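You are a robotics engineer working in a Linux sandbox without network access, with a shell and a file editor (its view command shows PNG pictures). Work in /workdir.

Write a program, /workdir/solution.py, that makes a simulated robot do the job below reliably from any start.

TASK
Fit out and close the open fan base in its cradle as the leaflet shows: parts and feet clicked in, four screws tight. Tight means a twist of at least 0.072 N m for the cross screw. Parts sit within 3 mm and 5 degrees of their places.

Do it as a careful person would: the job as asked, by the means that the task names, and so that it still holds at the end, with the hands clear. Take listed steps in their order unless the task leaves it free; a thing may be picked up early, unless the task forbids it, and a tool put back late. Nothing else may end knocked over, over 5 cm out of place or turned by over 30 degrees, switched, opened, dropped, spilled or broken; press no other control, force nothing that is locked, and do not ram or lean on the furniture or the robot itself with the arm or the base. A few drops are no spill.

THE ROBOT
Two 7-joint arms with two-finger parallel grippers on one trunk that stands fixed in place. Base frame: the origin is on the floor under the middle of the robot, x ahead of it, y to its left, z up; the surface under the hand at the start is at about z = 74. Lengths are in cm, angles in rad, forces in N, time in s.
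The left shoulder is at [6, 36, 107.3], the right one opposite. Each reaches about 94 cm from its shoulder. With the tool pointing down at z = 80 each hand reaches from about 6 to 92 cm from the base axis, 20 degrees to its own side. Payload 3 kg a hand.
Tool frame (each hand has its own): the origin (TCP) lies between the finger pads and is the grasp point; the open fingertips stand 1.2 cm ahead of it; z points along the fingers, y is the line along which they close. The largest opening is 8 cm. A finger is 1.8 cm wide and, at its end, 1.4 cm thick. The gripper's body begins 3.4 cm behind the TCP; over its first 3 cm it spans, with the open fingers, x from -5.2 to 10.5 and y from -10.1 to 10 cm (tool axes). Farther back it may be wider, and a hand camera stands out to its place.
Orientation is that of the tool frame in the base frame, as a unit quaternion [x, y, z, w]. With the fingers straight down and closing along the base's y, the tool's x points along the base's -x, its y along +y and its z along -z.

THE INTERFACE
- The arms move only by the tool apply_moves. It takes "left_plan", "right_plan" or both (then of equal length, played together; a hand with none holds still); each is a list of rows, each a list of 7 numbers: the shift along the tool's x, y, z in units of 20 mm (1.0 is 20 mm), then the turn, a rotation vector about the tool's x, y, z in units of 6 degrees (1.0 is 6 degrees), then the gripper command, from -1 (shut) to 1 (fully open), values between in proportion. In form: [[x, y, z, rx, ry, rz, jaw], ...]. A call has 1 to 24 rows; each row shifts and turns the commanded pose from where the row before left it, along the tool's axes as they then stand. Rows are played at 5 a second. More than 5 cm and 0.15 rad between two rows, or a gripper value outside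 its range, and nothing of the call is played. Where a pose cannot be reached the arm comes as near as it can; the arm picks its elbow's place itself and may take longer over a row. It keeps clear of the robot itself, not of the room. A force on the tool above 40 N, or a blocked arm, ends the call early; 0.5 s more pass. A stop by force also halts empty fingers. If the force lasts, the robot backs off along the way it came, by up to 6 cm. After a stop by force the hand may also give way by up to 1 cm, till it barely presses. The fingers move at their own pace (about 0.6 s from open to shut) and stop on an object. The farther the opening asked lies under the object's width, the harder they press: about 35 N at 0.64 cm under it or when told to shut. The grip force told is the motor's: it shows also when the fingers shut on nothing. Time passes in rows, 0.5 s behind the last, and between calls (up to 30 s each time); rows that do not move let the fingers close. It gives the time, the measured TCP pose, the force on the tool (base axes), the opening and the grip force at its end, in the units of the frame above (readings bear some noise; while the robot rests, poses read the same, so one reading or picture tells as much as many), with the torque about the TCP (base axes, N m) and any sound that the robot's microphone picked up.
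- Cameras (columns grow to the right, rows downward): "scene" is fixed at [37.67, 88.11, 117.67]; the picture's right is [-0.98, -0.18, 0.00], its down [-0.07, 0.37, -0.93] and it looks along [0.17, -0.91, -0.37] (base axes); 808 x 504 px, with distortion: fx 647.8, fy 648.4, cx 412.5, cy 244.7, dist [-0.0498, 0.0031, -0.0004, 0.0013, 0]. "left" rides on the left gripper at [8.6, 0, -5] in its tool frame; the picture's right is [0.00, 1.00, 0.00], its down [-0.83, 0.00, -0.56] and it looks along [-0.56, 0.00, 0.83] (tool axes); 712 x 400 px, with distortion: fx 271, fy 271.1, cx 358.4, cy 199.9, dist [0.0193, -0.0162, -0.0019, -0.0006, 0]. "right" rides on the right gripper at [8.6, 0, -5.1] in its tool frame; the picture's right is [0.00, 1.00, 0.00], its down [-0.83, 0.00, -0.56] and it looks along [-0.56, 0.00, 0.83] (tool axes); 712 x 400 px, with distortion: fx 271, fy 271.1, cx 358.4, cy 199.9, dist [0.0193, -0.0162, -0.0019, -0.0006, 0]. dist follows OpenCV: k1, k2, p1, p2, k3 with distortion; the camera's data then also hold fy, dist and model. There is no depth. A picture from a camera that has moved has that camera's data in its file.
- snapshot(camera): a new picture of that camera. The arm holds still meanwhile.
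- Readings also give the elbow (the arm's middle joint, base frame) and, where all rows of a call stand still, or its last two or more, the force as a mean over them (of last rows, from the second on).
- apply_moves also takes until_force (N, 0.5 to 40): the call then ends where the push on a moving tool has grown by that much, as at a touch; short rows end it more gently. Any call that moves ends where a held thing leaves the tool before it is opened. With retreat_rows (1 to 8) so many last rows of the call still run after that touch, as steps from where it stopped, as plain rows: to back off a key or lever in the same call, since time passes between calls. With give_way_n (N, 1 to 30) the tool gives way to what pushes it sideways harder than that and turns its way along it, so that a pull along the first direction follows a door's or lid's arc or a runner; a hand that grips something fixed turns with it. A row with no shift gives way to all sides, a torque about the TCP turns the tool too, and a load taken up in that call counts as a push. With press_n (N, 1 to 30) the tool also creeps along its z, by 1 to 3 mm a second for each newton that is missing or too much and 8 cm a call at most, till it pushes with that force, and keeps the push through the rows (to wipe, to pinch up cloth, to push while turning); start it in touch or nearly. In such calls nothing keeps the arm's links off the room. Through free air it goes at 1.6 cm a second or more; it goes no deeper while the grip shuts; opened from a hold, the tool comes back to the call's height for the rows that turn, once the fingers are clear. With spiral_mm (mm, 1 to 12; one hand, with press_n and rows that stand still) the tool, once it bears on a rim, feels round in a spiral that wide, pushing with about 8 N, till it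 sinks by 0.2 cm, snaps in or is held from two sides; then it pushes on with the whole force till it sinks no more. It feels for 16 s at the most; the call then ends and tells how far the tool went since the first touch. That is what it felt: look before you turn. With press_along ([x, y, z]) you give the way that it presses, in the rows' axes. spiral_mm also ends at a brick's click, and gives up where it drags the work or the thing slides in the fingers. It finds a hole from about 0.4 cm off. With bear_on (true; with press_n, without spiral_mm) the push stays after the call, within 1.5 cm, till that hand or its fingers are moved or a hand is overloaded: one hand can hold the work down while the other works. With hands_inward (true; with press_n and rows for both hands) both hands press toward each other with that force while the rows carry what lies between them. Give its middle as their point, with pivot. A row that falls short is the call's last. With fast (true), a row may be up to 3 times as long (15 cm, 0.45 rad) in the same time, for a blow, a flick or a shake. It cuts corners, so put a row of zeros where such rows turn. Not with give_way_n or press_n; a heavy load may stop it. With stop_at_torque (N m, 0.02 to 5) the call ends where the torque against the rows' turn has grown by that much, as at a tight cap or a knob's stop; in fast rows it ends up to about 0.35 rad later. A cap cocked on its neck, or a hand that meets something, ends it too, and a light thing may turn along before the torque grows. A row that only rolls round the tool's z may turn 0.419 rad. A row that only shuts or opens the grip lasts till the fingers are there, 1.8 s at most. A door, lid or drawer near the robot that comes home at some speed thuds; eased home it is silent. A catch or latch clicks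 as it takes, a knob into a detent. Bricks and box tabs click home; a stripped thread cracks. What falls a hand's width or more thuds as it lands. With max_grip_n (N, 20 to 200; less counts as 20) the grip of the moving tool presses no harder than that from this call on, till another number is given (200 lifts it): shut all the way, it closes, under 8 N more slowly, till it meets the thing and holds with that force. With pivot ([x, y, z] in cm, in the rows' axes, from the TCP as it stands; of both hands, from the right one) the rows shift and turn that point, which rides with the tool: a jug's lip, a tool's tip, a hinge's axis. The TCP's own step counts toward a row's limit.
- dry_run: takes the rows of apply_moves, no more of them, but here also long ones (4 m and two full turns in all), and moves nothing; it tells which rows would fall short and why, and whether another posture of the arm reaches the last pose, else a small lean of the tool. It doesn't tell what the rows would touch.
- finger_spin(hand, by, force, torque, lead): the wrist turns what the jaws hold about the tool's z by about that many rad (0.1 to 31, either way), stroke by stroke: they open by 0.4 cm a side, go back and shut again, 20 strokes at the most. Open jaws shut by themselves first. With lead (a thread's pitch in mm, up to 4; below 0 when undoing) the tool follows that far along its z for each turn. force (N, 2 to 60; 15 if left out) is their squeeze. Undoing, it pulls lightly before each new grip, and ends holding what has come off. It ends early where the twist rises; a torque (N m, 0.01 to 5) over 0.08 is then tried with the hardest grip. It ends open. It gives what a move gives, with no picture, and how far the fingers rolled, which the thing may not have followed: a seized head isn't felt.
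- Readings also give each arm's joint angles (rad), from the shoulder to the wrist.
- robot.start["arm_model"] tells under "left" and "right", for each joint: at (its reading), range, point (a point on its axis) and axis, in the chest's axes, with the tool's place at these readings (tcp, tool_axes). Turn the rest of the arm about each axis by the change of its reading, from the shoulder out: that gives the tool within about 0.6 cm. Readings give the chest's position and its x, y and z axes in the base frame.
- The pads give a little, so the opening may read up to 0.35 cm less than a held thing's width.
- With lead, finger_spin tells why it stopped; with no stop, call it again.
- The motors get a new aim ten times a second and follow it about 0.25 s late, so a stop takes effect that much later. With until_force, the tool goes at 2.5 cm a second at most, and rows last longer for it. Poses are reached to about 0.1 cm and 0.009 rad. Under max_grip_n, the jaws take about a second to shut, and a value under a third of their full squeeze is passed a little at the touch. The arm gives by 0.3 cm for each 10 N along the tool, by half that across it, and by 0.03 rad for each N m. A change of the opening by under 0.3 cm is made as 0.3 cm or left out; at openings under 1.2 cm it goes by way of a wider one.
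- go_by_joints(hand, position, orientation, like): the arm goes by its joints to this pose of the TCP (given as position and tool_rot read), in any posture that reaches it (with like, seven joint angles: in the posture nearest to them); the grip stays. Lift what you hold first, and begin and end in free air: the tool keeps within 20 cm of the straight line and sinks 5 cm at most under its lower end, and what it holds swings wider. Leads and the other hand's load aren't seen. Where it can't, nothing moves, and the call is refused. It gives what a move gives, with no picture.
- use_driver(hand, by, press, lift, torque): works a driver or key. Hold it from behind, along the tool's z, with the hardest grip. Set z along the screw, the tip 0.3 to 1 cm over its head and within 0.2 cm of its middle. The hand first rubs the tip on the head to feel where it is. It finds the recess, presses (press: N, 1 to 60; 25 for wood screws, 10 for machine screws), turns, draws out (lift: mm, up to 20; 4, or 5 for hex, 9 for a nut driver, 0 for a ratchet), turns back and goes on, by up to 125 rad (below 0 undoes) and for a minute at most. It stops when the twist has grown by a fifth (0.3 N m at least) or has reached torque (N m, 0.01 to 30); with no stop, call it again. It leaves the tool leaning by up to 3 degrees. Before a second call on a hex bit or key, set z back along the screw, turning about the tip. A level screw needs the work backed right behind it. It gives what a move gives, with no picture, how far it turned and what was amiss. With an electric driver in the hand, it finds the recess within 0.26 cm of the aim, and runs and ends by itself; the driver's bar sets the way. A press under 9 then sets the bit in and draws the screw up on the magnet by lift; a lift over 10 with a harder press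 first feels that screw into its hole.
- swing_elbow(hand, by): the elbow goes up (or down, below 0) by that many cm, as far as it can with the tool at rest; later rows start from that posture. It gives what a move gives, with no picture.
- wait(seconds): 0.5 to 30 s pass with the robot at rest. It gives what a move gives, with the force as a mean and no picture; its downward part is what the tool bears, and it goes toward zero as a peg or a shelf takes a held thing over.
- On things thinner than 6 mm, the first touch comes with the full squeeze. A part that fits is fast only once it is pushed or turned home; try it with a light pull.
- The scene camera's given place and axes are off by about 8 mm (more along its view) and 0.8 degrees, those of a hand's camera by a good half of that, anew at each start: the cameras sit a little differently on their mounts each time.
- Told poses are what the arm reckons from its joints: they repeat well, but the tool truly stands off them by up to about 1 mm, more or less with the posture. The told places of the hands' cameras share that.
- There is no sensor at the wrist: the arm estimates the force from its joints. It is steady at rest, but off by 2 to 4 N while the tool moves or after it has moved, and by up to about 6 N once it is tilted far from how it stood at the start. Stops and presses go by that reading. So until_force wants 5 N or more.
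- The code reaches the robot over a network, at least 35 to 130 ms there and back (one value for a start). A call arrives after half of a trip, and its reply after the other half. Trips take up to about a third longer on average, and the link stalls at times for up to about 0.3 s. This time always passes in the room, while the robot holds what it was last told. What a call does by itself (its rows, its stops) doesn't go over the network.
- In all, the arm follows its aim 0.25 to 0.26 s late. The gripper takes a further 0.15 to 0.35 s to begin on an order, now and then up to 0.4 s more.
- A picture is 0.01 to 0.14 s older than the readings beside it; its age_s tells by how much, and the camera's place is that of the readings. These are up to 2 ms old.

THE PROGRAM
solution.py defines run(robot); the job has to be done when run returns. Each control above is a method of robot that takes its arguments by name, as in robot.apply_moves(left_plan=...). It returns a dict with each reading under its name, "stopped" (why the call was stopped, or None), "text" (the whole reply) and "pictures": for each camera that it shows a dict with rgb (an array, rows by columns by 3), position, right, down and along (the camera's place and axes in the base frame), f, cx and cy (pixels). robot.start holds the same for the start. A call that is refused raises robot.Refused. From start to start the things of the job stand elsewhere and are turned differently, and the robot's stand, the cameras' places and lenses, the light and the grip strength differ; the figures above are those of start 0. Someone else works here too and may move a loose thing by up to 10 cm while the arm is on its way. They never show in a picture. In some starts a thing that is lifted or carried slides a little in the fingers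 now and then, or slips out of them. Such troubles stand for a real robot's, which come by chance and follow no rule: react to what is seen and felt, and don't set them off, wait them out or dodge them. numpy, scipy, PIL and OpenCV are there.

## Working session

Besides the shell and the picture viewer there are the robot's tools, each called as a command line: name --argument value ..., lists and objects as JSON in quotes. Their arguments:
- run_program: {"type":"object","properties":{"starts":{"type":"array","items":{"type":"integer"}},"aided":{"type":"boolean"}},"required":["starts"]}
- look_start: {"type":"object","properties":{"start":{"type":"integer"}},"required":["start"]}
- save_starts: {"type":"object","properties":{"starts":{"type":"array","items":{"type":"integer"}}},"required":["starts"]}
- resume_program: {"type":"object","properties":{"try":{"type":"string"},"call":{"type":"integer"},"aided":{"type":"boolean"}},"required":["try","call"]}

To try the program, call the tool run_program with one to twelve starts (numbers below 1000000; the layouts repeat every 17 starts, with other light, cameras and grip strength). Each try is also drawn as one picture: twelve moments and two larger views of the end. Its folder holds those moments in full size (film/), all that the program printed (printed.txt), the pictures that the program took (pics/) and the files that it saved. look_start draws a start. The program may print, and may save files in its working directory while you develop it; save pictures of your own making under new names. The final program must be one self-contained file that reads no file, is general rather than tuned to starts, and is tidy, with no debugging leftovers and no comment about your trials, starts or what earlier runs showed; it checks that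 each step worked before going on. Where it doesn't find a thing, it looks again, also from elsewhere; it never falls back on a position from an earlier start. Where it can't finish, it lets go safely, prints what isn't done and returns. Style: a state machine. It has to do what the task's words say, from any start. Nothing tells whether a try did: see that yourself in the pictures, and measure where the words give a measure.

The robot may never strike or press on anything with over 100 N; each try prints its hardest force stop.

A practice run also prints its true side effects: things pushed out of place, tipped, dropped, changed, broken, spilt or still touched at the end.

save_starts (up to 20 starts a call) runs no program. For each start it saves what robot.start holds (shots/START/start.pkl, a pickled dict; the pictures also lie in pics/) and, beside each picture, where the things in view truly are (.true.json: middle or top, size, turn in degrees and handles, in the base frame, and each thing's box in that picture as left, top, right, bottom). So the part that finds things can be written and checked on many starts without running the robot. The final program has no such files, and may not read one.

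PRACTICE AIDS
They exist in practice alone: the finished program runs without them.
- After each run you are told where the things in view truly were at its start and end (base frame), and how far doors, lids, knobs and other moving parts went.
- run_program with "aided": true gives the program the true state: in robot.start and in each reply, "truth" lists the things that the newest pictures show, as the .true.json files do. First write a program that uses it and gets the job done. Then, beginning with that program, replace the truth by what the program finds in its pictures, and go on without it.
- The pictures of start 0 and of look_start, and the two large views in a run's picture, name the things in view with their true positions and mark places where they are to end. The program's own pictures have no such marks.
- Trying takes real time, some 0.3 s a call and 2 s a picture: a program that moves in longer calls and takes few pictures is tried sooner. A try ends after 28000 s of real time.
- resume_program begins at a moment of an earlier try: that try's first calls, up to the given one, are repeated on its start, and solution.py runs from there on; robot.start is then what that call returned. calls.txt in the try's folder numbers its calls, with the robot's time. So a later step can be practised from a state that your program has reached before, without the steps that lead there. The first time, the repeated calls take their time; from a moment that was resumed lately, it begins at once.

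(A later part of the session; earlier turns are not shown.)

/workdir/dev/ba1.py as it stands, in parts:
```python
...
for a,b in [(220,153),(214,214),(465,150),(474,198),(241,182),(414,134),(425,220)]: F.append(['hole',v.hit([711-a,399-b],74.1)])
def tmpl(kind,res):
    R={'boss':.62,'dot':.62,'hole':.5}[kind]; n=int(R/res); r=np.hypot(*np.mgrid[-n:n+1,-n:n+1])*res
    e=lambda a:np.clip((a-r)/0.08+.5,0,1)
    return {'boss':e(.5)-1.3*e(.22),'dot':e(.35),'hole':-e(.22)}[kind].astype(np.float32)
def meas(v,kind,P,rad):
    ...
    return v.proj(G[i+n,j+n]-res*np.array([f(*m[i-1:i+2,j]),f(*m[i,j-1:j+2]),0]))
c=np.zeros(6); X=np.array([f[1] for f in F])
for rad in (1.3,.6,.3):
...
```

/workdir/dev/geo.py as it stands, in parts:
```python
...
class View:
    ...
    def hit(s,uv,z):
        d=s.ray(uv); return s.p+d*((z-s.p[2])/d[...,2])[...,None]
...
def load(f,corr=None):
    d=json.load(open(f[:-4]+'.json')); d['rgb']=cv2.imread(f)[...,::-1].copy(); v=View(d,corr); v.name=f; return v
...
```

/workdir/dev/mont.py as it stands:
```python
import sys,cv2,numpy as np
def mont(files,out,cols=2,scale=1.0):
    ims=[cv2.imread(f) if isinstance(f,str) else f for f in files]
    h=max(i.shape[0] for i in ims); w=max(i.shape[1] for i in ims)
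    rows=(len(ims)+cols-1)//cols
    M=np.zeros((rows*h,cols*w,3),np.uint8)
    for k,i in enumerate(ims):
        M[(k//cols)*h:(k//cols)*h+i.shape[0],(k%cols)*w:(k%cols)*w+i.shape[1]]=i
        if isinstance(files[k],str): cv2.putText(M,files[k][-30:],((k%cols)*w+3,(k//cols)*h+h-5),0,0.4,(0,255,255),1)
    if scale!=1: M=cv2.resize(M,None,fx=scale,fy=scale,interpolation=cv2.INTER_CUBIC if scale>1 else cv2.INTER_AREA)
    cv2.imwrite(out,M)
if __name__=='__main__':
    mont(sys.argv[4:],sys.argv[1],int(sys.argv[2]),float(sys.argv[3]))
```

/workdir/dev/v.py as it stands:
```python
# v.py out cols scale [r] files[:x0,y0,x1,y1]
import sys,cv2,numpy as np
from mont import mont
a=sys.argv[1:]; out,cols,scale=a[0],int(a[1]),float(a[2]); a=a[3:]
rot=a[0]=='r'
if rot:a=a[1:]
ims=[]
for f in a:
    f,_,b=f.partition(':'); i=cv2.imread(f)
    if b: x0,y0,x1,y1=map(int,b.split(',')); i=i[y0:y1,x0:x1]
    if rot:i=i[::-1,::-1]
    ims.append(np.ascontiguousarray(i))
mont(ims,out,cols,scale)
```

```bash
cd /workdir && cat > dev/xlib.py <<'E'
import numpy as np, pickle
from scipy.spatial.transform import Rotation as Rot
DOWN = np.diag([-1.0, 1.0, -1.0])
def ori(yaw=0, pitch=0, roll=0): return Rot.from_euler('ZYX',[yaw,-pitch,roll],degrees=True).as_matrix() @ DOWN
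class X:
    def __init__(s, robot):
        s.r = robot; s.last = dict(robot.start); s.n=0
        if 'left_width' not in s.last: s.upd(robot.wait(seconds=.5))
        s.jaw = {h: min(1,s.last[h+'_width']/4-1) for h in ('left','right')}; s.p={}; s.a={}
        for h in s.jaw:
            if s.last[h+'_gripper_force']>5: s.jaw[h]=-1
            s.a[h]=np.array([-85. if h=='left' else 85,0,0]); s.sync(h)
    def sync(s,h):
        p,R=s.pose(h); a=Rot.from_matrix(R@DOWN).as_euler('ZYX',degrees=True)*[1,-1,1]
        a[0]=s.a[h][0]+(a[0]-s.a[h][0]+180)%360-180; s.p[h]=p; s.a[h]=a
    def upd(s, o):
        s.last.update(o); return o
    def pose(s, h): return np.array(s.last[h+'_position'],float), Rot.from_quat(s.last[h+'_tool_rot']).as_matrix()
    def rows(s, p0, a0, p1, a1, jaw, step=4.0):
        n = max(1, int(np.ceil(max(np.linalg.norm(p1-p0)/step, np.abs(a1-a0).sum()/8))))
        out = []
        for i in range(n):
            R=ori(*(a0+(a1-a0)*i/n)); R2=ori(*(a0+(a1-a0)*(i+1)/n))
            out.append([*(R.T@(p1-p0)/n/2), *(np.degrees(Rot.from_matrix(R.T@R2).as_rotvec())/6), jaw])
        return [[float(v) for v in r] for r in out]
    def go(s, h, p=None, a=None, w=None, step=4.0, say=False, **kw):
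        if w is not None: s.jaw[h] = w/4-1
        p=s.p[h] if p is None else np.array(p,float); a=s.a[h] if a is None else np.r_[a,0,0][:3].astype(float)
        rows = s.rows(s.p[h],s.a[h],p,a,s.jaw[h],step); p0=s.p[h]
        for i in range(0, len(rows), 24):
            o = s.upd(s.r.apply_moves(**{h+'_plan': rows[i:i+24]}, **kw))
            bad=o['stopped'] or 'out of reach' in o['text']
            if bad: break
        s.p[h]=p; s.a[h]=a
        if bad and 'until_force' in kw:
            d=(p-p0)/np.linalg.norm(p-p0); s.p[h]=p0+d*((s.pose(h)[0]-p0)@d)
        elif bad: s.sync(h)
        if say or bad: s.say(h,o)
        return o
    def raw(s,h,rows,say=True,**kw):
        o = s.upd(s.r.apply_moves(**{h+'_plan': [[float(v) for v in r] for r in rows]}, **kw)); s.jaw[h]=rows[-1][6]
        if say: s.say(h,o)
        return o
    def grip(s,h,w,n=1,**kw):
        return s.raw(h,[[0]*6+[w/4-1]]*n,**kw)
    def err(s,h):
        p,R=s.pose(h); return p-s.p[h], np.degrees(Rot.from_matrix(R@ori(*s.a[h]).T).as_rotvec())
    def say(s,h,o):
        extra=[l for l in o['text'].split('\n') if not l.startswith(('left_','right_','chest','t:','left joints','right joints'))]
        extra=['TOUCH' if 'as much as was asked' in e else e for e in extra]
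        e,r=s.err(h)
        print('t',o.get('t'),o.get(h+'_position'),'e',e.round(2).tolist(),r.round(1).tolist(),'F',o.get(h+'_force'),'w',o.get(h+'_width'),'g',o.get(h+'_gripper_force'),extra or '')
    def snap(s, c):
        o = s.upd(s.r.snapshot(camera=c)); 
        pickle.dump(s.last, open('snap%03d_%s.pkl'%(s.n,c),'wb')); s.n+=1
        return o
    def look(s,h,target,dist,yaw=0,pitch=0):
        R=ori(yaw,pitch); along=R@np.array([-0.56,0,0.83]); cam=np.array(target,float)-along*dist
        s.go(h,cam-R@np.array([8.6,0,-5]),[yaw,pitch]); return s.snap(h)
    def truth(s,name,near=None):
        T=[t for t in s.last.get('truth',[]) if t['name']==name]
        if near is not None: T=sorted(T,key=lambda t:np.linalg.norm(np.array(t['centre'][:2])-near[:2]))[:1]
        return [(t['centre'],t['yaw'],t['tilt']) for t in T]
    def press(s,h,n,rows=5,**kw):
        o=s.raw(h,[[0]*6+[s.jaw[h]]]*rows,press_n=n,**kw); s.p[h]=np.r_[s.p[h][:2],s.pose(h)[0][2]]; return o
    def up(s,h,dz,**kw): return s.go(h,s.p[h]+[0,0,dz],**kw)
E
cat > dev/e3.py <<'E'
def run(robot):
    x=X(robot); L='left'
    x.go('right',[45,-40,105],0)
    B=np.array([58.94,11,0])
    print(robot.dry_run(left_plan=[[-20,0,10,0,0,0,1]]))
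    print(robot.dry_run(left_plan=[[-2,0,5,0,0,0,1],[0,0,0,0,0,-25,1]]))
    print(robot.dry_run(left_plan=[[-2,0,5,0,0,0,1],[0,0,0,0,0,25,1]]))
    x.go(L,[59,11,90],0,say=True)
    for d in (0,0,.005,-.005,.005,-.005,.02,-.02,.02,-.02,.1,-.1,.1,-.1,1,-1,1,-1,5,-5):
        print(d,end=' '); x.up(L,d,say=True)
    def part(name,c,yaw,dy,yaw2,w):
        print('==',name)
        x.go(L,[c[0],c[1],88],yaw,w+1.5)
        x.go(L,[c[0],c[1],76.1],say=True)
        x.grip(L,0)
        x.up(L,10)
        x.go(L,B+[0,dy,86],yaw2)
        x.go(L,B+[0,dy,80.2],say=True)
        x.snap(L);print(x.truth(name))
        x.go(L,B+[0,dy,78.5],step=0.2,until_force=6,say=True)
        x.press(L,12)
        x.press(L,25)
        x.grip(L,w+1)
        x.up(L,8,say=True); x.snap(L); print(x.truth(name))
    a=np.radians(99)
    part('run capacitor',[66.2-.35*np.cos(a),35.2-.35*np.sin(a)],-261,5.6,-90,2)
    part('speed switch',[40.8,10.6],-137,-.4,-90,3)
    part('terminal block',[46.1,19.6],15,-5.9,-90,3.6)
E
cat dev/xlib.py dev/e3.py > solution.py
```

```text
(no output)
```

run_program --starts '[0]' --aided true

```text
start 0: the program ran to its end; ended at 91 s after 65 calls; force stops 2, the hardest at 40 N; side effects: none; picture: runs/005_start0/film.png
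truly, at the start (base frame, cm): hanger plate middle [77.2, 11.0, 74.6], turned -88.0 degrees; run capacitor middle [66.2, 35.2, 74.9], turned 99.0 degrees; speed switch middle [40.8, 10.6, 75.0], turned -137.0 degrees; terminal block middle [46.1, 19.6, 74.9], turned 15.0 degrees; cross screw middle [45.8, -16.2, 74.8], turned -137.0 degrees; cross screw middle [78.0, 11.7, 76.1], turned -107.0 degrees; cross screw middle [44.9, -8.1, 74.8], turned 162.0 degrees; cross screw middle [45.2, 8.5, 74.8], turned -24.0 degrees; rubber foot middle [76.3, 8.2, 75.1], turned 172.0 degrees; rubber foot middle [77.6, -5.3, 75.0], turned 141.0 degrees; rubber foot middle [73.2, -1.6, 75.0], turned 88.0 degrees; red screwdriver middle [57.7, -23.3, 75.5], turned -18.0 degrees; open fan base middle [59.0, 11.0, 77.5], turned -90.0 degrees; sleeve bush middle [58.5, -31.5, 74.7], turned -90.0 degrees; felt ring middle [52.5, -31.5, 74.7], turned -90.0 degrees; shaft spacer middle [64.5, -31.5, 74.6], turned -90.0 degrees
truly, at the end (base frame, cm): hanger plate middle [77.2, 11.0, 74.6], turned -88.0 degrees; run capacitor middle [66.2, 35.2, 74.9], turned 99.0 degrees; speed switch middle [41.7, -1.1, 75.0], turned 123.0 degrees; terminal block middle [46.1, 19.6, 74.9], turned 15.0 degrees; cross screw middle [45.8, -16.2, 74.8], turned -137.0 degrees; cross screw middle [78.0, 11.7, 76.1], turned -107.0 degrees; cross screw middle [44.9, -8.1, 74.8], turned 162.0 degrees; rubber foot middle [76.3, 8.2, 75.1], turned 172.0 degrees; rubber foot middle [77.6, -5.3, 75.0], turned 141.0 degrees; rubber foot middle [73.2, -1.6, 75.0], turned 88.0 degrees; open fan base middle [43.5, 15.0, 79.1], turned -26.0 degrees; red screwdriver middle [57.7, -23.3, 75.5], turned -18.0 degrees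; studded end shield middle [55.0, -42.0, 78.1], turned -84.0 degrees; felt ring middle [52.5, -31.5, 74.7], turned -90.0 degrees; sleeve bush middle [58.5, -31.5, 74.7], turned -90.0 degrees; fan base leaflet middle [94.6, 10.9, 87.3], turned -90.0 degrees
 0.1 ['stops so far: 1, the hardest at 40 N', 'stopped in row 1 (left hand): the force on the tool passed its limit at 40 N (the readings are from after the stop); the commanded pose is now the measured one']
t 53.3 [59.09, 10.59, 79.32] e [0.15, -0.01, -0.88] [0.0, 0.0, -0.0] F [-1.4, 0.9, -0.5] w 0.0 g 24.0 ['stops so far: 1, the hardest at 40 N']
[([40.9, 10.5, 75.0], -137.0, 0)]
t 55.6 [59.1, 10.62, 78.23] e [0.16, 0.02, 0.0] [0.0, 0.0, -0.0] F [-0.4, -0.4, -0.9] w 0.0 g 24.3 ['stops so far: 1, the hardest at 40 N', 'TOUCH']
t 57.1 [59.12, 10.6, 78.23] e [0.18, 0.0, 0.0] [0.0, 0.0, -0.0] F [-3.3, 2.5, 10.7] w 0.0 g 23.6 ['stops so far: 1, the hardest at 40 N']
t 58.7 [59.13, 10.59, 78.23] e [0.19, -0.01, 0.0] [0.0, -0.2, -0.0] F [-4.3, 6.8, 25.5] w 0.0 g 23.7 ['stops so far: 1, the hardest at 40 N']
t 65.2 [59.12, 10.55, 78.24] e [0.18, -0.05, 0.01] [0.0, 0.0, -0.0] F [-1.7, -0.2, 0.5] w 0.63 g 0.0 ['stops so far: 1, the hardest at 40 N']
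t 66.1 [59.05, 10.65, 85.03] e [0.11, 0.05, -1.2] [-0.1, -0.1, -0.0] F [-1.1, 1.2, -2.4] w 0.61 g 0.1 ['stops so far: 1, the hardest at 40 N']
[([40.9, 10.5, 75.0], -137.0, 0)]
== terminal block
t 71.1 [46.27, 19.54, 81.41] e [0.0, 0.0, 0.0] [-0.0, 0.0, -0.0] F [-1.6, 0.8, 0.3] w 0.19 g 0.0 ['stops so far: 2, the hardest at 40 N', 'stopped in row 3 (left hand): the force on the tool passed its limit at 40 N (the readings are from after the stop); the commanded pose is now the measured one']
t 76.7 [46.26, 19.55, 81.41] e [-0.01, 0.01, 0.0] [-0.0, 0.0, -0.0] F [-0.8, 0.1, -0.3] w 0.19 g 0.0 ['stops so far: 2, the hardest at 40 N']
t 82.1 [58.93, 5.08, 80.17] e [-0.01, -0.02, -0.03] [0.0, 0.0, -0.0] F [-0.6, 0.1, 0.8] w 0.0 g 27.0 ['stops so far: 2, the hardest at 40 N']
[([46.1, 19.6, 74.9], 15.0, 0)]
t 84.5 [58.95, 5.11, 78.43] e [0.01, 0.01, -0.07] [0.0, 0.0, 0.2] F [-1.9, 1.2, 0.4] w 0.0 g 27.3 ['stops so far: 2, the hardest at 40 N']
t 86.0 [59.01, 5.02, 76.43] e [0.07, -0.08, -2.07] [0.0, -0.2, 0.2] F [-2.6, 1.7, 10.2] w 0.0 g 27.1 ['stops so far: 2, the hardest at 40 N']
t 87.6 [59.0, 5.02, 76.43] e [0.06, -0.08, 0.0] [0.0, -0.2, 0.2] F [-3.6, 3.2, 23.9] w 0.0 g 27.3 ['stops so far: 2, the hardest at 40 N']
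t 89.8 [58.98, 5.01, 76.43] e [0.04, -0.09, 0.0] [0.0, 0.0, 0.1] F [-1.2, 1.3, 0.9] w 4.62 g 0.0 ['stops so far: 2, the hardest at 40 N']
t 90.8 [58.95, 5.14, 83.25] e [0.01, 0.04, -1.18] [0.0, -0.2, 0.1] F [-0.6, 0.0, -1.3] w 4.62 g 0.0 ['stops so far: 2, the hardest at 40 N']
[([46.1, 19.6, 74.9], 15.0, 0)]
```

```bash
cd /workdir && head -38 runs/005_start0/printed.txt | cut -c1-620
```

```text
{'stopped': None, 'text': 'left hand would fall short: row 1 (row 1: the arm is stretched; short by 8.3 cm and 0.0 rad; no clear posture reaches the last pose from here)', 'left hand would fall short': 'row 1 (row 1: the arm is stretched; short by 8.3 cm and 0.0 rad; no clear posture reaches the last pose from here)', 'truth': [{'name': 'hanger plate', 'centre': [77.2, 11.0, 74.6], 'size': [22.4, 12.1, 1.3], 'yaw': -88.0, 'tilt': 0, 'foot_top_z': [74.0, 75.3]}, {'name': 'run capacitor', 'centre': [66.2, 35.2, 74.9], 'size': [4.5, 2.0, 1.8], 'yaw': 99.0, 'tilt': 0, 'foot_top_z': [74.0, 75.8]}, {'name': 'speed swit
{'stopped': None, 'text': 'every row is in reach', 'every row is in reach': '', 'truth': [{'name': 'hanger plate', 'centre': [77.2, 11.0, 74.6], 'size': [22.4, 12.1, 1.3], 'yaw': -88.0, 'tilt': 0, 'foot_top_z': [74.0, 75.3]}, {'name': 'run capacitor', 'centre': [66.2, 35.2, 74.9], 'size': [4.5, 2.0, 1.8], 'yaw': 99.0, 'tilt': 0, 'foot_top_z': [74.0, 75.8]}, {'name': 'speed switch', 'centre': [40.8, 10.6, 75.0], 'size': [3.4, 3.0, 2.1], 'yaw': -137.0, 'tilt': 0, 'foot_top_z': [74.0, 76.1]}, {'name': 'terminal block', 'centre': [46.1, 19.6, 74.9], 'size': [2.0, 3.6, 1.9], 'yaw': 15.0, 'tilt': 0, 'foot_top_z': [74.0
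{'stopped': None, 'text': 'every row is in reach', 'every row is in reach': '', 'truth': [{'name': 'hanger plate', 'centre': [77.2, 11.0, 74.6], 'size': [22.4, 12.1, 1.3], 'yaw': -88.0, 'tilt': 0, 'foot_top_z': [74.0, 75.3]}, {'name': 'run capacitor', 'centre': [66.2, 35.2, 74.9], 'size': [4.5, 2.0, 1.8], 'yaw': 99.0, 'tilt': 0, 'foot_top_z': [74.0, 75.8]}, {'name': 'speed switch', 'centre': [40.8, 10.6, 75.0], 'size': [3.4, 3.0, 2.1], 'yaw': -137.0, 'tilt': 0, 'foot_top_z': [74.0, 76.1]}, {'name': 'terminal block', 'centre': [46.1, 19.6, 74.9], 'size': [2.0, 3.6, 1.9], 'yaw': 15.0, 'tilt': 0, 'foot_top_z': [74.0
t 3.4 [58.97, 10.92, 90.01] e [-0.03, -0.08, 0.01] [0.1, 0.2, 0.0] F [-1.3, 1.2, -0.6] w 8.0 g 0.1 
0 t 4.2 [58.96, 10.96, 90.0] e [-0.04, -0.04, 0.0] [0.0, 0.1, 0.0] F [-1.1, 1.1, -0.4] w 8.0 g 0.1 
0 t 5.0 [58.96, 10.96, 90.0] e [-0.04, -0.04, 0.0] [0.0, 0.1, 0.0] F [-1.1, 1.0, -0.6] w 8.0 g 0.1 
0.005 t 5.7 [58.96, 10.96, 89.99] e [-0.04, -0.04, -0.02] [0.0, 0.1, 0.0] F [-1.2, 1.1, -0.4] w 8.0 g 0.1 
-0.005 t 6.4 [58.96, 10.96, 90.0] e [-0.04, -0.04, 0.0] [0.0, 0.1, 0.0] F [-1.0, 1.1, -0.5] w 8.0 g 0.0 
0.005 t 7.2 [58.96, 10.96, 90.0] e [-0.04, -0.04, -0.0] [0.0, 0.1, 0.0] F [-1.1, 1.1, -0.4] w 8.0 g 0.0 
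-0.005 t 7.9 [58.96, 10.96, 90.0] e [-0.04, -0.04, 0.0] [0.0, 0.1, 0.0] F [-1.1, 1.2, -0.5] w 8.0 g 0.1 
0.02 t 8.7 [58.96, 10.96, 90.0] e [-0.04, -0.04, -0.02] [0.0, 0.1, 0.0] F [-1.1, 1.0, -0.6] w 8.0 g 0.2 
-0.02 t 9.4 [58.96, 10.96, 90.0] e [-0.04, -0.04, 0.0] [0.0, 0.1, 0.0] F [-1.0, 1.0, -0.5] w 8.0 g 0.1 
0.02 t 10.2 [58.96, 10.96, 90.0] e [-0.04, -0.04, -0.02] [0.0, 0.1, 0.0] F [-1.0, 1.1, -0.5] w 8.0 g 0.1 
-0.02 t 10.9 [58.96, 10.96, 90.0] e [-0.04, -0.04, 0.0] [0.0, 0.1, 0.0] F [-1.1, 1.1, -0.5] w 8.0 g 0.1 
0.1 t 11.7 [58.99, 10.95, 90.14] e [-0.01, -0.05, 0.04] [0.0, 0.1, 0.0] F [-1.4, 1.1, -0.5] w 8.0 g 0.1 
-0.1 t 12.4 [58.97, 10.95, 90.0] e [-0.03, -0.05, 0.0] [0.0, 0.1, 0.0] F [-1.5, 0.7, -0.6] w 8.0 g 0.0 
0.1 t 13.2 [58.96, 10.97, 90.12] e [-0.04, -0.03, 0.02] [0.0, 0.1, 0.0] F [-0.9, 1.1, -1.2] w 8.0 g 0.0 
-0.1 t 13.9 [58.97, 10.95, 89.99] e [-0.03, -0.05, -0.01] [0.0, 0.1, 0.0] F [-1.6, 1.1, 0.4] w 8.0 g 0.1 
1 t 14.6 [58.97, 10.96, 91.0] e [-0.03, -0.04, 0.0] [0.0, 0.1, 0.0] F [-0.1, 0.8, 0.0] w 8.0 g 0.1 
-1 t 15.4 [58.98, 10.94, 90.08] e [-0.02, -0.06, 0.08] [0.0, 0.1, 0.0] F [-1.3, 2.2, -0.2] w 8.0 g 0.0 
1 t 16.1 [58.95, 10.99, 90.98] e [-0.05, -0.01, -0.02] [0.0, 0.1, 0.0] F [-0.3, 1.3, -1.0] w 8.0 g 0.0 
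-1 t 16.9 [58.97, 10.95, 90.0] e [-0.03, -0.05, 0.0] [0.0, 0.1, 0.0] F [-1.3, -0.2, 1.8] w 8.0 g 0.2 
5 t 17.8 [58.94, 11.04, 94.97] e [-0.06, 0.04, -0.03] [0.0, 0.1, 0.0] F [0.1, 0.2, -1.4] w 8.0 g 0.1 
-5 t 18.8 [59.0, 10.99, 90.04] e [0.0, -0.01, 0.04] [0.0, 0.1, 0.0] F [-2.0, 0.2, -0.2] w 8.0 g 0.1 
== run capacitor
t 26.9 [66.06, 34.17, 88.14] e [0.0, 0.0, 0.0] [0.0, -0.0, -0.0] F [-1.8, 1.0, -0.7] w 3.55 g 0.1 ['left hand out of reach, approached as far as the arm can: row 9 (row 9: joint 7 at its end (1 is at the shoulder); short by 0.7 cm and 0.14 rad)']
t 28.1 [66.22, 34.71, 81.14] e [0.0, 0.0, 0.0] [-0.0, 0.0, 0.0] F [-0.3, 1.9, -0.3] w 3.55 g 0.1 ['left hand out of reach, approached as far as the arm can: row 3 (row 3: joint 7 at its end (1 is at the shoulder); short by 2.1 cm and 0.0 rad)']
t 29.4 [66.22, 34.72, 81.14] e [0.0, 0.01, 0.0] [-0.0, 0.0, 0.0] F [-0.3, 1.6, -0.2] w 0.0 g 24.6 
t 36.2 [58.94, 16.62, 80.17] e [0.0, 0.02, -0.03] [0.2, 0.0, -0.0] F [-1.6, 0.4, 0.1] w 0.0 g 24.0 
[([66.2, 35.2, 74.9], 99.0, 0)]
t 38.9 [59.08, 16.65, 78.82] e [0.14, 0.05, 0.0] [0.2, 0.0, -0.0] F [-1.0, 1.7, 0.0] w 0.0 g 25.1 ['TOUCH']
t 40.4 [59.08, 16.64, 78.79] e [0.14, 0.04, -0.03] [0.0, -0.2, -0.0] F [-0.8, 3.7, 10.9] w 0.0 g 24.6 
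t 42.0 [59.1, 16.6, 78.72] e [0.16, 0.0, -0.07] [0.0, -0.3, -0.0] F [-4.0, 6.3, 24.6] w 0.0 g 24.5 
t 44.0 [59.08, 16.6, 78.85] e [0.14, 0.0, 0.13] [0.0, -0.5, -0.0] F [-0.7, 0.4, -0.3] w 2.98 g 0.1 
t 45.0 [59.06, 16.64, 85.64] e [0.12, 0.04, -1.08] [-0.2, -0.0, -0.0] F [-0.6, 1.4, -1.5] w 3.0 g 0.0 
[([66.2, 35.2, 74.9], 99.0, 0)]
== speed switch
t 48.0 [40.92, 10.55, 75.23] e [0.12, -0.05, -0.87] [0.0, 0.0, 0.2] F [-1.0, 1.5, 9.6] w 4.51 g 0.3 
```

```bash
cd /workdir && python3 - <<'E'
s=open('dev/xlib.py').read()
s=s.replace("""        if say or bad: s.say(h,o)
""","""        if say or bad: s.say(h,o)
        if bad and 'until_force' not in kw: raise RuntimeError('short')
""")
s=s.replace("""    def up(s,h,dz,**kw): return s.go(h,s.p[h]+[0,0,dz],**kw)""","""    def up(s,h,dz,**kw):
        o=s.go(h,s.p[h]+[0,0,dz],**kw); e,r=s.err(h)
        if np.linalg.norm(e)>.15 or np.linalg.norm(r)>.7: print('resync',e.round(2),r.round(1)); s.sync(h)
        return o
    def fine(s,h,p,a=None,w=None):
        p=np.array(p,float); o=s.go(h,p,a,w)
        for i in range(3):
            e=s.pose(h)[0]-p
            if np.linalg.norm(e)<.05: break
            s.p[h]=s.p[h]+.8*e; o=s.go(h,p)
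        s.say(h,o)""")
open('dev/xlib.py','w').write(s)
E
cat > dev/e3.py <<'E'
def run(robot):
    x=X(robot); L='left'
    x.go('right',[45,-40,105],0)
    B=np.array([58.94,11,0])
    def part(name,c,yaw,dy,yaw2,w):
        print('==',name)
        x.go(L,[c[0],c[1],88],yaw,w+1.5)
        x.fine(L,[c[0],c[1],76.1])
        x.grip(L,0)
        x.up(L,10)
        x.go(L,B+[0,dy,86],yaw2)
        x.fine(L,B+[0,dy,80.2])
        x.snap(L);print(x.truth(name))
        x.go(L,B+[0,dy,78.5],step=0.2,until_force=6,say=True)
        x.press(L,12)
        x.press(L,25)
        x.grip(L,w+1)
        x.up(L,8); x.snap(L); print(x.truth(name),x.truth('open fan base'))
    a=np.radians(99)
    part('run capacitor',[66.2-.35*np.cos(a),35.2-.35*np.sin(a)],99,5.6,-90,2)
    part('speed switch',[40.8,10.6],-137,-.4,-90,3)
    part('terminal block',[46.1,19.6],15,-5.9,-90,3.6)
    print('== screw')
    x.go(L,[70,11,88],0,2.5)
    x.go(L,[78,11.7,82])
    x.fine(L,[77.97,11.7,77.6])
    x.grip(L,0); x.up(L,6)
    x.go(L,B+[6.5,-19.31,84])
    x.fine(L,B+[6.5,-19.31,78.4])
    x.go(L,B+[6.5,-19.31,77.0],step=.2,until_force=6,say=True)
    x.grip(L,2.5); x.up(L,6)
    print('== foot')
    x.go(L,[76.3,8.2,83],-90,3.5)
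    x.fine(L,[76.27,8.2,76.2])
    x.grip(L,0); x.up(L,7)
    x.go(L,B+[5.5,-22.92,84])
    x.fine(L,B+[5.5,-22.92,78.3])
    x.go(L,B+[5.5,-22.92,77.0],step=.2,until_force=6,say=True)
    x.grip(L,3.5); x.up(L,6)
    print('== plate')
    x.go(L,[77.1,11.45,83],2,5)
    x.fine(L,[77.13,11.45,75.5])
    x.grip(L,0); x.up(L,8); x.snap(L); print(x.truth('hanger plate'))
    x.go(L,B+[0,.45,84],0)
    x.fine(L,B+[0,.45,81.8]); x.snap(L); print(x.truth('hanger plate'))
    x.go(L,B+[0,.45,80.5],step=.2,until_force=6,say=True)
    x.grip(L,5); x.up(L,8); x.snap(L); print(x.truth('hanger plate'),x.truth('open fan base'))
E
cat dev/xlib.py dev/e3.py > solution.py
```

```text
(no output)
```

run_program --starts '[0]' --aided true

```text
start 0: the program ran to its end; ended at 117 s after 94 calls; force stops 0; side effects: none; picture: runs/006_start0/film.png
truly, at the start (base frame, cm): hanger plate middle [77.2, 11.0, 74.6], turned -88.0 degrees; run capacitor middle [66.2, 35.2, 74.9], turned 99.0 degrees; speed switch middle [40.8, 10.6, 75.0], turned -137.0 degrees; terminal block middle [46.1, 19.6, 74.9], turned 15.0 degrees; cross screw middle [45.8, -16.2, 74.8], turned -137.0 degrees; cross screw middle [78.0, 11.7, 76.1], turned -107.0 degrees; cross screw middle [44.9, -8.1, 74.8], turned 162.0 degrees; cross screw middle [45.2, 8.5, 74.8], turned -24.0 degrees; rubber foot middle [76.3, 8.2, 75.1], turned 172.0 degrees; rubber foot middle [77.6, -5.3, 75.0], turned 141.0 degrees; rubber foot middle [73.2, -1.6, 75.0], turned 88.0 degrees; red screwdriver middle [57.7, -23.3, 75.5], turned -18.0 degrees; open fan base middle [59.0, 11.0, 77.5], turned -90.0 degrees; sleeve bush middle [58.5, -31.5, 74.7], turned -90.0 degrees; felt ring middle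 [52.5, -31.5, 74.7], turned -90.0 degrees; shaft spacer middle [64.5, -31.5, 74.6], turned -90.0 degrees
truly, at the end (base frame, cm): hanger plate middle [58.9, 10.9, 80.4], turned -90.0 degrees; cross screw middle [45.8, -16.2, 74.8], turned -137.0 degrees; cross screw middle [65.5, -8.4, 76.0], turned -107.0 degrees; cross screw middle [44.9, -8.1, 74.8], turned 162.0 degrees; cross screw middle [45.2, 8.5, 74.8], turned -24.0 degrees; rubber foot middle [64.5, -11.9, 76.4], turned 171.0 degrees; rubber foot middle [77.6, -5.3, 75.0], turned 141.0 degrees; rubber foot middle [73.2, -1.6, 75.0], turned 88.0 degrees; open fan base middle [59.1, 11.0, 77.5], turned -90.0 degrees; studded end shield middle [55.0, -42.0, 78.1], turned -84.0 degrees; felt ring middle [52.5, -31.5, 74.7], turned -90.0 degrees; sleeve bush middle [58.5, -31.5, 74.7], turned -90.0 degrees; fan base leaflet middle [94.6, 10.9, 87.3], turned -90.0 degrees; red screwdriver middle [57.7, -23.3, 75.5], turned -18.0 degrees; wound stator middle [67.5, -42.0, 75.9], turned -95.0 degrees; shaft spacer middle [64.5, -31.5, 74.6], turned -90.0 degrees
 0.5] w 5.12 g 0.1 
t 52.9 [46.03, 19.54, 76.1] e [-0.07, -0.06, 0.0] [-0.1, -0.0, 0.1] F [-0.7, 0.9, -0.7] w 3.51 g 34.7 
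t 59.2 [58.95, 5.09, 80.18] e [0.01, -0.01, -0.02] [0.0, -0.3, -0.0] F [-1.3, 0.9, -0.2] w 3.51 g 34.9 
[([59.0, 5.1, 78.9], -90.0, 0)]
t 60.8 [58.94, 5.1, 79.89] e [0.0, 0.0, 0.0] [0.0, -0.3, -0.0] F [-1.9, -0.1, -0.7] w 3.51 g 34.5 ['TOUCH']
t 62.3 [58.98, 5.08, 79.88] e [0.04, -0.02, -0.01] [0.2, -0.1, -0.0] F [-4.5, 2.5, 10.8] w 3.51 g 34.5 
t 63.9 [59.05, 4.95, 79.24] e [0.11, -0.15, -0.64] [-0.2, -0.3, 0.2] F [-8.9, 3.1, 25.2] w 3.51 g 34.7 ['heard: snap']
t 65.9 [59.07, 4.96, 79.24] e [0.13, -0.14, 0.0] [-0.2, -0.2, 0.1] F [-1.0, -1.1, -0.2] w 4.62 g 0.0 
resync [-0.05  0.04 -1.17] [-0.3 -0.2  0.2]
[([59.1, 5.0, 78.0], -90.0, 0)] [([59.1, 11.0, 77.5], -90.0, 0)]
== screw
t 74.3 [77.99, 11.7, 77.63] e [0.02, 0.0, 0.03] [0.3, 0.1, 0.0] F [-0.8, 1.2, -1.0] w 2.52 g 0.1 
t 75.5 [77.99, 11.7, 77.62] e [0.02, 0.0, 0.02] [0.3, 0.1, 0.0] F [-0.9, 1.2, -0.9] w 0.78 g 34.7 
t 81.3 [65.43, -8.37, 78.28] e [-0.01, -0.06, -0.12] [0.3, 0.1, 0.0] F [-0.1, 0.5, 0.4] w 0.78 g 35.2 
t 83.5 [65.46, -8.34, 77.51] e [0.02, -0.03, 0.0] [0.3, 0.1, 0.0] F [-1.1, 0.3, 0.2] w 0.78 g 34.9 ['TOUCH']
t 84.6 [65.46, -8.34, 77.51] e [0.02, -0.03, 0.0] [0.3, 0.1, 0.0] F [-1.0, 0.2, 0.2] w 2.48 g 0.1 
== foot
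t 91.9 [76.21, 8.21, 76.18] e [-0.06, 0.01, -0.02] [0.2, 0.0, 0.2] F [-1.2, 0.9, 0.0] w 3.49 g 0.1 
t 93.2 [76.22, 8.21, 76.19] e [-0.05, 0.01, -0.01] [0.2, 0.0, 0.2] F [-0.9, 1.3, 0.2] w 1.6 g 34.9 
t 99.2 [64.46, -11.86, 78.31] e [0.02, 0.06, 0.01] [0.2, 0.0, 0.2] F [-1.3, -0.1, 0.3] w 1.6 g 34.7 
t 101.3 [64.48, -11.86, 77.43] e [0.04, 0.06, 0.0] [0.2, 0.0, 0.2] F [-0.7, 0.9, -0.3] w 1.6 g 35.3 ['TOUCH']
t 102.5 [64.48, -11.86, 77.43] e [0.04, 0.06, 0.0] [0.3, 0.0, 0.2] F [-0.7, 0.5, -0.6] w 3.51 g 0.1 
== plate
t 107.6 [77.15, 11.44, 75.53] e [0.02, -0.01, 0.03] [0.1, 0.1, -0.2] F [-1.4, 0.1, -1.4] w 5.0 g 0.1 
t 109.2 [77.13, 11.44, 75.52] e [0.0, -0.01, 0.02] [0.1, 0.1, -0.2] F [-1.8, 0.4, 2.6] w 3.17 g 34.8 
[([77.1, 10.9, 82.7], -88.0, 0)]
t 113.6 [58.96, 11.44, 81.81] e [0.02, -0.01, 0.01] [0.3, 0.3, 0.3] F [-0.2, -0.9, -2.5] w 3.17 g 34.5 
[([59.0, 10.9, 80.9], -90.0, 0)]
t 115.1 [58.89, 11.41, 81.4] e [-0.05, -0.04, 0.0] [0.2, 0.3, 0.3] F [-1.5, 0.7, -2.1] w 3.17 g 35.2 ['TOUCH']
t 116.3 [58.89, 11.4, 81.41] e [-0.05, -0.05, 0.01] [0.2, 0.3, 0.3] F [-1.5, 0.5, -0.5] w 4.98 g 0.1 
[([58.9, 10.9, 80.4], -90.0, 2)] [([59.1, 11.0, 77.5], -90.0, 0)]
```

```bash
cd /workdir && head -32 runs/006_start0/printed.txt | cut -c1-300; tail -1 runs/006_start0/calls.txt
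```

```text
== run capacitor
t 8.3 [66.21, 34.89, 76.07] e [-0.04, 0.04, -0.03] [0.1, 0.1, -0.1] F [-0.5, 0.0, -1.0] w 3.55 g 0.0 
t 9.6 [66.29, 34.86, 76.07] e [0.04, 0.01, -0.03] [0.1, 0.1, -0.1] F [-1.7, 1.0, -1.0] w 1.91 g 35.1 
t 19.3 [58.94, 16.62, 80.27] e [0.0, 0.02, 0.07] [0.0, 0.0, -0.2] F [-0.9, 0.2, 0.0] w 1.91 g 35.3 
[([58.9, 16.2, 79.1], -91.0, 0)]
t 21.6 [58.94, 16.59, 79.21] e [0.0, -0.01, 0.0] [0.0, 0.0, -0.2] F [-0.2, 1.7, 0.5] w 1.91 g 35.3 ['TOUCH']
t 23.2 [59.02, 16.56, 79.17] e [0.08, -0.04, -0.04] [0.1, -0.2, -0.2] F [-1.5, 3.7, 11.1] w 1.91 g 34.9 
t 24.9 [59.0, 16.59, 79.06] e [0.06, -0.01, -0.11] [0.1, -0.2, -0.2] F [-5.2, 5.4, 24.6] w 1.91 g 34.7 ['heard: snap']
t 26.5 [59.04, 16.59, 79.07] e [0.1, -0.01, 0.01] [0.1, -0.1, -0.2] F [-1.0, 0.2, -0.9] w 3.0 g 0.2 
resync [-0.03 -0.04 -1.09] [ 0.  -0.2 -0.2]
[([59.1, 16.2, 77.9], -91.0, 0)] [([59.1, 10.9, 77.5], -90.0, 0)]
== speed switch
t 30.7 [40.77, 10.61, 76.07] e [-0.03, 0.01, -0.03] [0.1, 0.4, 0.1] F [-1.2, -0.5, -0.9] w 4.51 g 0.1 
t 32.4 [40.78, 10.62, 76.08] e [-0.02, 0.02, -0.02] [0.1, 0.4, 0.1] F [-0.6, 0.5, -0.1] w 2.94 g 35.0 
t 38.5 [58.99, 10.57, 80.21] e [0.05, -0.03, 0.01] [-0.0, 0.2, -0.0] F [-0.7, 1.0, -0.4] w 2.94 g 35.5 
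[([59.0, 10.5, 79.2], -90.0, 0)]
t 40.5 [58.98, 10.54, 79.2] e [0.04, -0.06, 0.0] [-0.0, 0.2, -0.0] F [-1.4, 0.6, -1.1] w 2.94 g 35.0 ['TOUCH']
t 42.0 [59.05, 10.52, 79.16] e [0.11, -0.08, -0.04] [-0.1, -0.1, -0.0] F [-4.2, 1.0, 12.1] w 2.94 g 35.0 
t 43.6 [59.08, 10.54, 79.08] e [0.14, -0.06, -0.08] [-0.2, 0.1, -0.2] F [-8.3, 4.9, 26.1] w 2.94 g 35.0 ['heard: snap']
t 45.6 [59.08, 10.54, 79.07] e [0.14, -0.06, -0.01] [-0.2, 0.1, -0.2] F [-0.6, 0.1, 0.1] w 4.03 g 0.1 
resync [ 0.06 -0.01 -1.17] [ 0.1  0.2 -0. ]
[([59.1, 10.4, 78.1], -90.0, 0)] [([59.1, 10.8, 77.5], -90.0, 0)]
== terminal block
t 51.2 [46.12, 19.57, 76.11] e [0.02, -0.03, 0.01] [-0.1, -0.0, 0.1] F [-0.8, 0.7, 0.5] w 5.12 g 0.1 
t 52.9 [46.03, 19.54, 76.1] e [-0.07, -0.06, 0.0] [-0.1, -0.0, 0.1] F [-0.7, 0.9, -0.7] w 3.51 g 34.7 
t 59.2 [58.95, 5.09, 80.18] e [0.01, -0.01, -0.02] [0.0, -0.3, -0.0] F [-1.3, 0.9, -0.2] w 3.51 g 34.9 
[([59.0, 5.1, 78.9], -90.0, 0)]
t 60.8 [58.94, 5.1, 79.89] e [0.0, 0.0, 0.0] [0.0, -0.3, -0.0] F [-1.9, -0.1, -0.7] w 3.51 g 34.5 ['TOUCH']
t 62.3 [58.98, 5.08, 79.88] e [0.04, -0.02, -0.01] [0.2, -0.1, -0.0] F [-4.5, 2.5, 10.8] w 3.51 g 34.5 
t 63.9 [59.05, 4.95, 79.24] e [0.11, -0.15, -0.64] [-0.2, -0.3, 0.2] F [-8.9, 3.1, 25.2] w 3.51 g 34.7 ['heard: snap']
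t 65.9 [59.07, 4.96, 79.24] e [0.13, -0.14, 0.0] [-0.2, -0.2, 0.1] F [-1.0, -1.1, -0.2] w 4.62 g 0.0 
resync [-0.05  0.04 -1.17] [-0.3 -0.2  0.2]
94 117.2 s snapshot
```

```bash
cd /workdir
cat > dev/e4.py <<'E'
def run(robot):
    x=X(robot); L='left'
    x.fine(L,[58.9,11.4,81.2],0,5)
    x.grip(L,0); x.up(L,1)
    x.fine(L,[59.05,11.5,82]); x.snap(L); print(x.truth('hanger plate'),x.truth('open fan base'))
    x.go(L,[59.05,11.5,80],step=.2,until_force=6,say=True)
    x.press(L,8,spiral_mm=3)
    x.grip(L,5); x.up(L,8); x.snap(L); print(x.truth('hanger plate'),x.truth('open fan base'))
    x.look(L,[59,11,79.7],20,0,-34)
    x.look(L,[59,19,79.7],13,0,-20)
    x.look(L,[59,3,79.7],13,0,-20)
    x.look(L,[59,11,79.7],18,0,0)
E
cat dev/xlib.py dev/e4.py > solution.py
```

```text
(no output)
```

resume_program --try "006_start0" --call 94 --aided true

```text
start 0: the program ran to its end; ended at 153 s after 23 calls; force stops 0; side effects: none; picture: runs/007_start0/film.png
truly, at the start (base frame, cm): hanger plate middle [77.2, 11.0, 74.6], turned -88.0 degrees; run capacitor middle [66.2, 35.2, 74.9], turned 99.0 degrees; speed switch middle [40.8, 10.6, 75.0], turned -137.0 degrees; terminal block middle [46.1, 19.6, 74.9], turned 15.0 degrees; cross screw middle [45.8, -16.2, 74.8], turned -137.0 degrees; cross screw middle [78.0, 11.7, 76.1], turned -107.0 degrees; cross screw middle [44.9, -8.1, 74.8], turned 162.0 degrees; cross screw middle [45.2, 8.5, 74.8], turned -24.0 degrees; rubber foot middle [76.3, 8.2, 75.1], turned 172.0 degrees; rubber foot middle [77.6, -5.3, 75.0], turned 141.0 degrees; rubber foot middle [73.2, -1.6, 75.0], turned 88.0 degrees; red screwdriver middle [57.7, -23.3, 75.5], turned -18.0 degrees; open fan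 base middle [59.0, 11.0, 77.5], turned -90.0 degrees; sleeve bush middle [58.5, -31.5, 74.7], turned -90.0 degrees; felt ring middle [52.5, -31.5, 74.7], turned -90.0 degrees; shaft spacer middle [64.5, -31.5, 74.6], turned -90.0 degrees
truly, at the end (base frame, cm): hanger plate middle [59.2, 10.9, 80.3], turned -90.0 degrees; cross screw middle [45.8, -16.2, 74.8], turned -137.0 degrees; cross screw middle [65.5, -8.4, 76.0], turned -107.0 degrees; cross screw middle [44.9, -8.1, 74.8], turned 162.0 degrees; cross screw middle [45.2, 8.5, 74.8], turned -24.0 degrees; rubber foot middle [64.5, -11.9, 76.4], turned 171.0 degrees; rubber foot middle [77.6, -5.3, 75.0], turned 141.0 degrees; rubber foot middle [73.2, -1.6, 75.0], turned 88.0 degrees; open fan base middle [59.1, 10.9, 77.5], turned -90.0 degrees; studded end shield middle [55.0, -42.0, 78.1], turned -84.0 degrees; felt ring middle [52.5, -31.5, 74.7], turned -90.0 degrees; sleeve bush middle [58.5, -31.5, 74.7], turned -90.0 degrees; red screwdriver middle [57.7, -23.3, 75.5], turned -18.0 degrees; wound stator middle [67.5, -42.0, 75.9], turned -95.0 degrees; fan base leaflet middle [94.6, 10.9, 87.3], turned -90.0 degrees; shaft spacer middle [64.5, -31.5, 74.6], turned -90.0 degrees
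t 119.9 [58.93, 11.43, 81.19] e [0.03, 0.03, -0.01] [0.1, 0.0, -0.2] F [-0.5, 1.2, 0.0] w 4.98 g 0.0 
t 121.8 [58.82, 11.41, 81.19] e [-0.08, 0.01, -0.01] [0.2, -0.3, -0.2] F [-0.7, 0.4, -0.1] w 3.17 g 34.7 
t 125.5 [59.03, 11.43, 81.96] e [-0.02, -0.07, -0.04] [0.2, -0.3, -0.2] F [0.3, 1.5, -2.1] w 3.17 g 34.6 
[([59.1, 10.9, 81.2], -90.0, 2)] [([59.1, 11.0, 77.5], -90.0, 0)]
t 127.5 [59.08, 11.43, 81.14] e [0.03, -0.07, 0.0] [0.2, -0.6, -0.2] F [-0.3, 1.3, -2.3] w 3.17 g 34.7 ['TOUCH']
t 144.4 [59.13, 11.39, 81.03] e [0.08, -0.11, -0.11] [0.0, -0.2, 0.3] F [-8.8, 6.1, 6.6] w 3.17 g 34.7 ['the left tool went since the first touch: [0.02, -0.04, -0.13]']
t 146.2 [59.12, 11.4, 81.04] e [0.07, -0.1, 0.01] [0.0, -0.2, 0.3] F [-0.8, 1.6, 0.4] w 4.98 g 0.0 
resync [ 0.19 -0.34 -0.24] [ 0.  -0.2  0.2]
[([59.2, 10.9, 80.3], -90.0, 0)] [([59.1, 10.9, 77.5], -90.0, 0)]
```

```bash
cd /workdir && P=runs/007_start0/pics; F=($(ls $P/*.png | tail -4)); python3 dev/v.py /tmp/m.png 2 1 r ${F[@]}; tail -2 runs/007_start0/calls.txt
```

```text
116 153.3 s apply_moves
117 153.3 s snapshot
```

View /tmp/m.png

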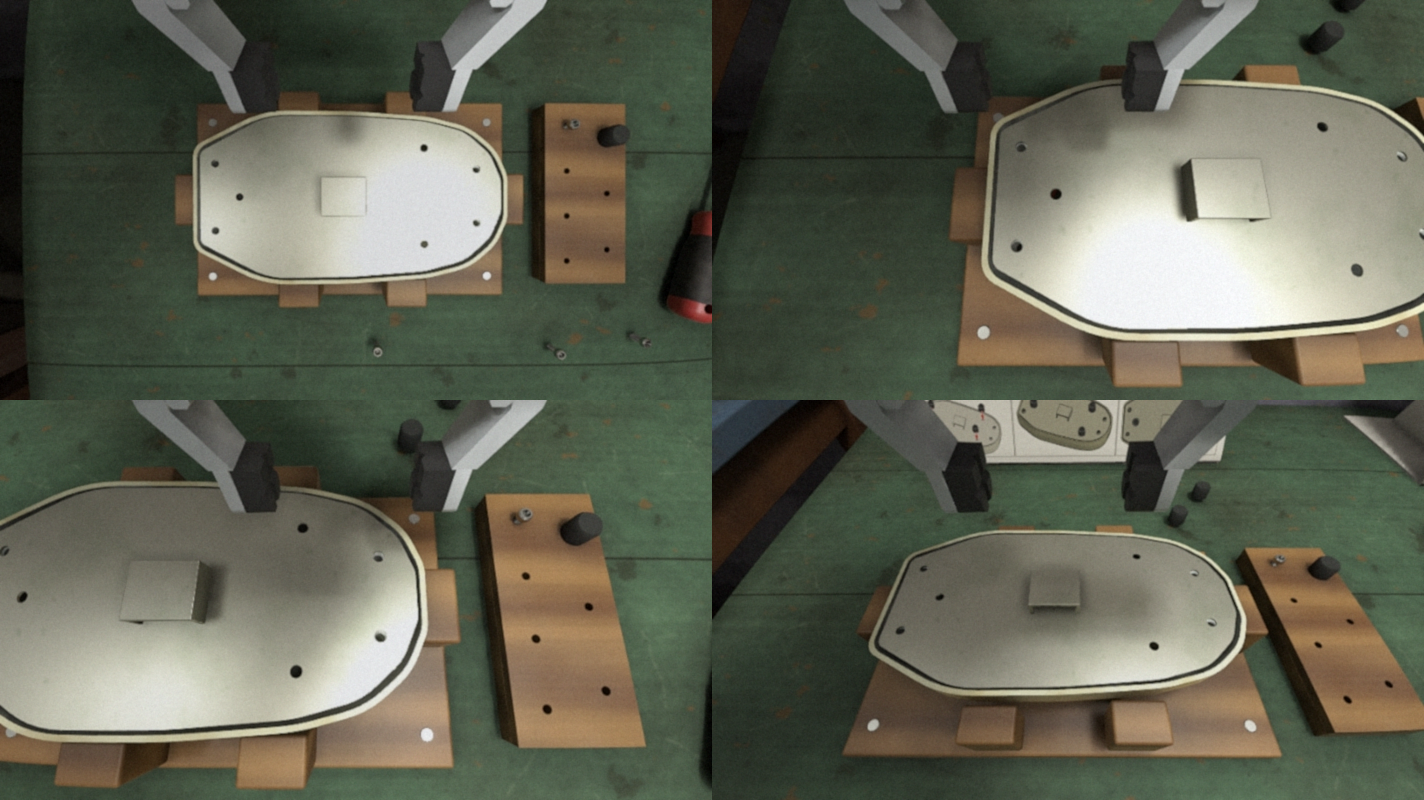

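```bash
cd /workdir/dev && cat > t1.py <<'E'
from geo import *
import pickle
src=open('ba1.py').read(); exec(src[src.index('def tmpl'):src.index('c=np.zeros(6)')].replace('<.75','<.5'))
c,X=pickle.load(open('ba1.pkl','rb'))
for f in sorted(glob.glob('../runs/007_start0/pics/*.png'))[-4:]:
    v=load(f,c); out=[]
    for h in [(2.5,10.12),(-2.5,10.12),(2,-9.4),(-2,-9.4),(0,8.32),(3.6,-5.5),(-3.6,-5.5)]:
        uv=meas(v,'hole',np.array([59.1+h[0],10.9+h[1],79.69]),.5)
        out.append(None if uv is None else (v.hit(uv,79.69)[:2]-h).round(2).tolist())
    print(out)
E
python3 t1.py; cd ..; cat > dev/e4.py <<'E'
def run(robot):
    x=X(robot); L='left'
    P=np.array([59.1,10.93,0])
    x.go(L,[45.2,8.5,88],0,2.5)
    x.fine(L,[45.15,8.5,76.55])
    x.grip(L,0); x.up(L,9); x.snap(L); print(x.truth('cross screw',x.p[L]),x.pose(L)[0])
    H=P+[-2.5,10.12,0]
    x.go(L,H+[0,0,85]); x.fine(L,H+[0,0,82.6]); x.snap(L); print(x.truth('cross screw',x.p[L]))
    x.go(L,H+[0,0,80.8],step=.2,until_force=6,say=True)
    x.snap(L); print(x.truth('cross screw',x.p[L]))
    x.press(L,6,spiral_mm=2)
    x.snap(L); print(x.truth('cross screw',x.p[L]))
    for i in range(3):
        o=x.upd(robot.finger_spin(hand=L,by=20,lead=1.0,torque=0.08,force=30)); x.say(L,o); print(o['left_moment'])
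        x.snap(L); print(x.truth('cross screw',x.p[L]))
E
cat dev/xlib.py dev/e4.py > solution.py
```

```text
[[59.09, 10.9], [59.08, 10.87], [59.12, 10.87], [59.13, 10.87], [59.11, 10.88], [59.17, 10.87], [59.14, 10.85]]
[[59.06, 10.89], [59.05, 10.88], [59.05, 10.89], None, [59.12, 10.87], [59.18, 10.86], [59.15, 10.83]]
[None, None, [59.11, 10.9], [59.13, 10.89], [59.14, 10.94], [59.21, 10.9], [59.17, 10.88]]
[[59.15, 10.95], [59.12, 10.92], [59.01, 10.87], [59.07, 10.88], [59.15, 10.89], [59.22, 10.86], [59.18, 10.84]]
```

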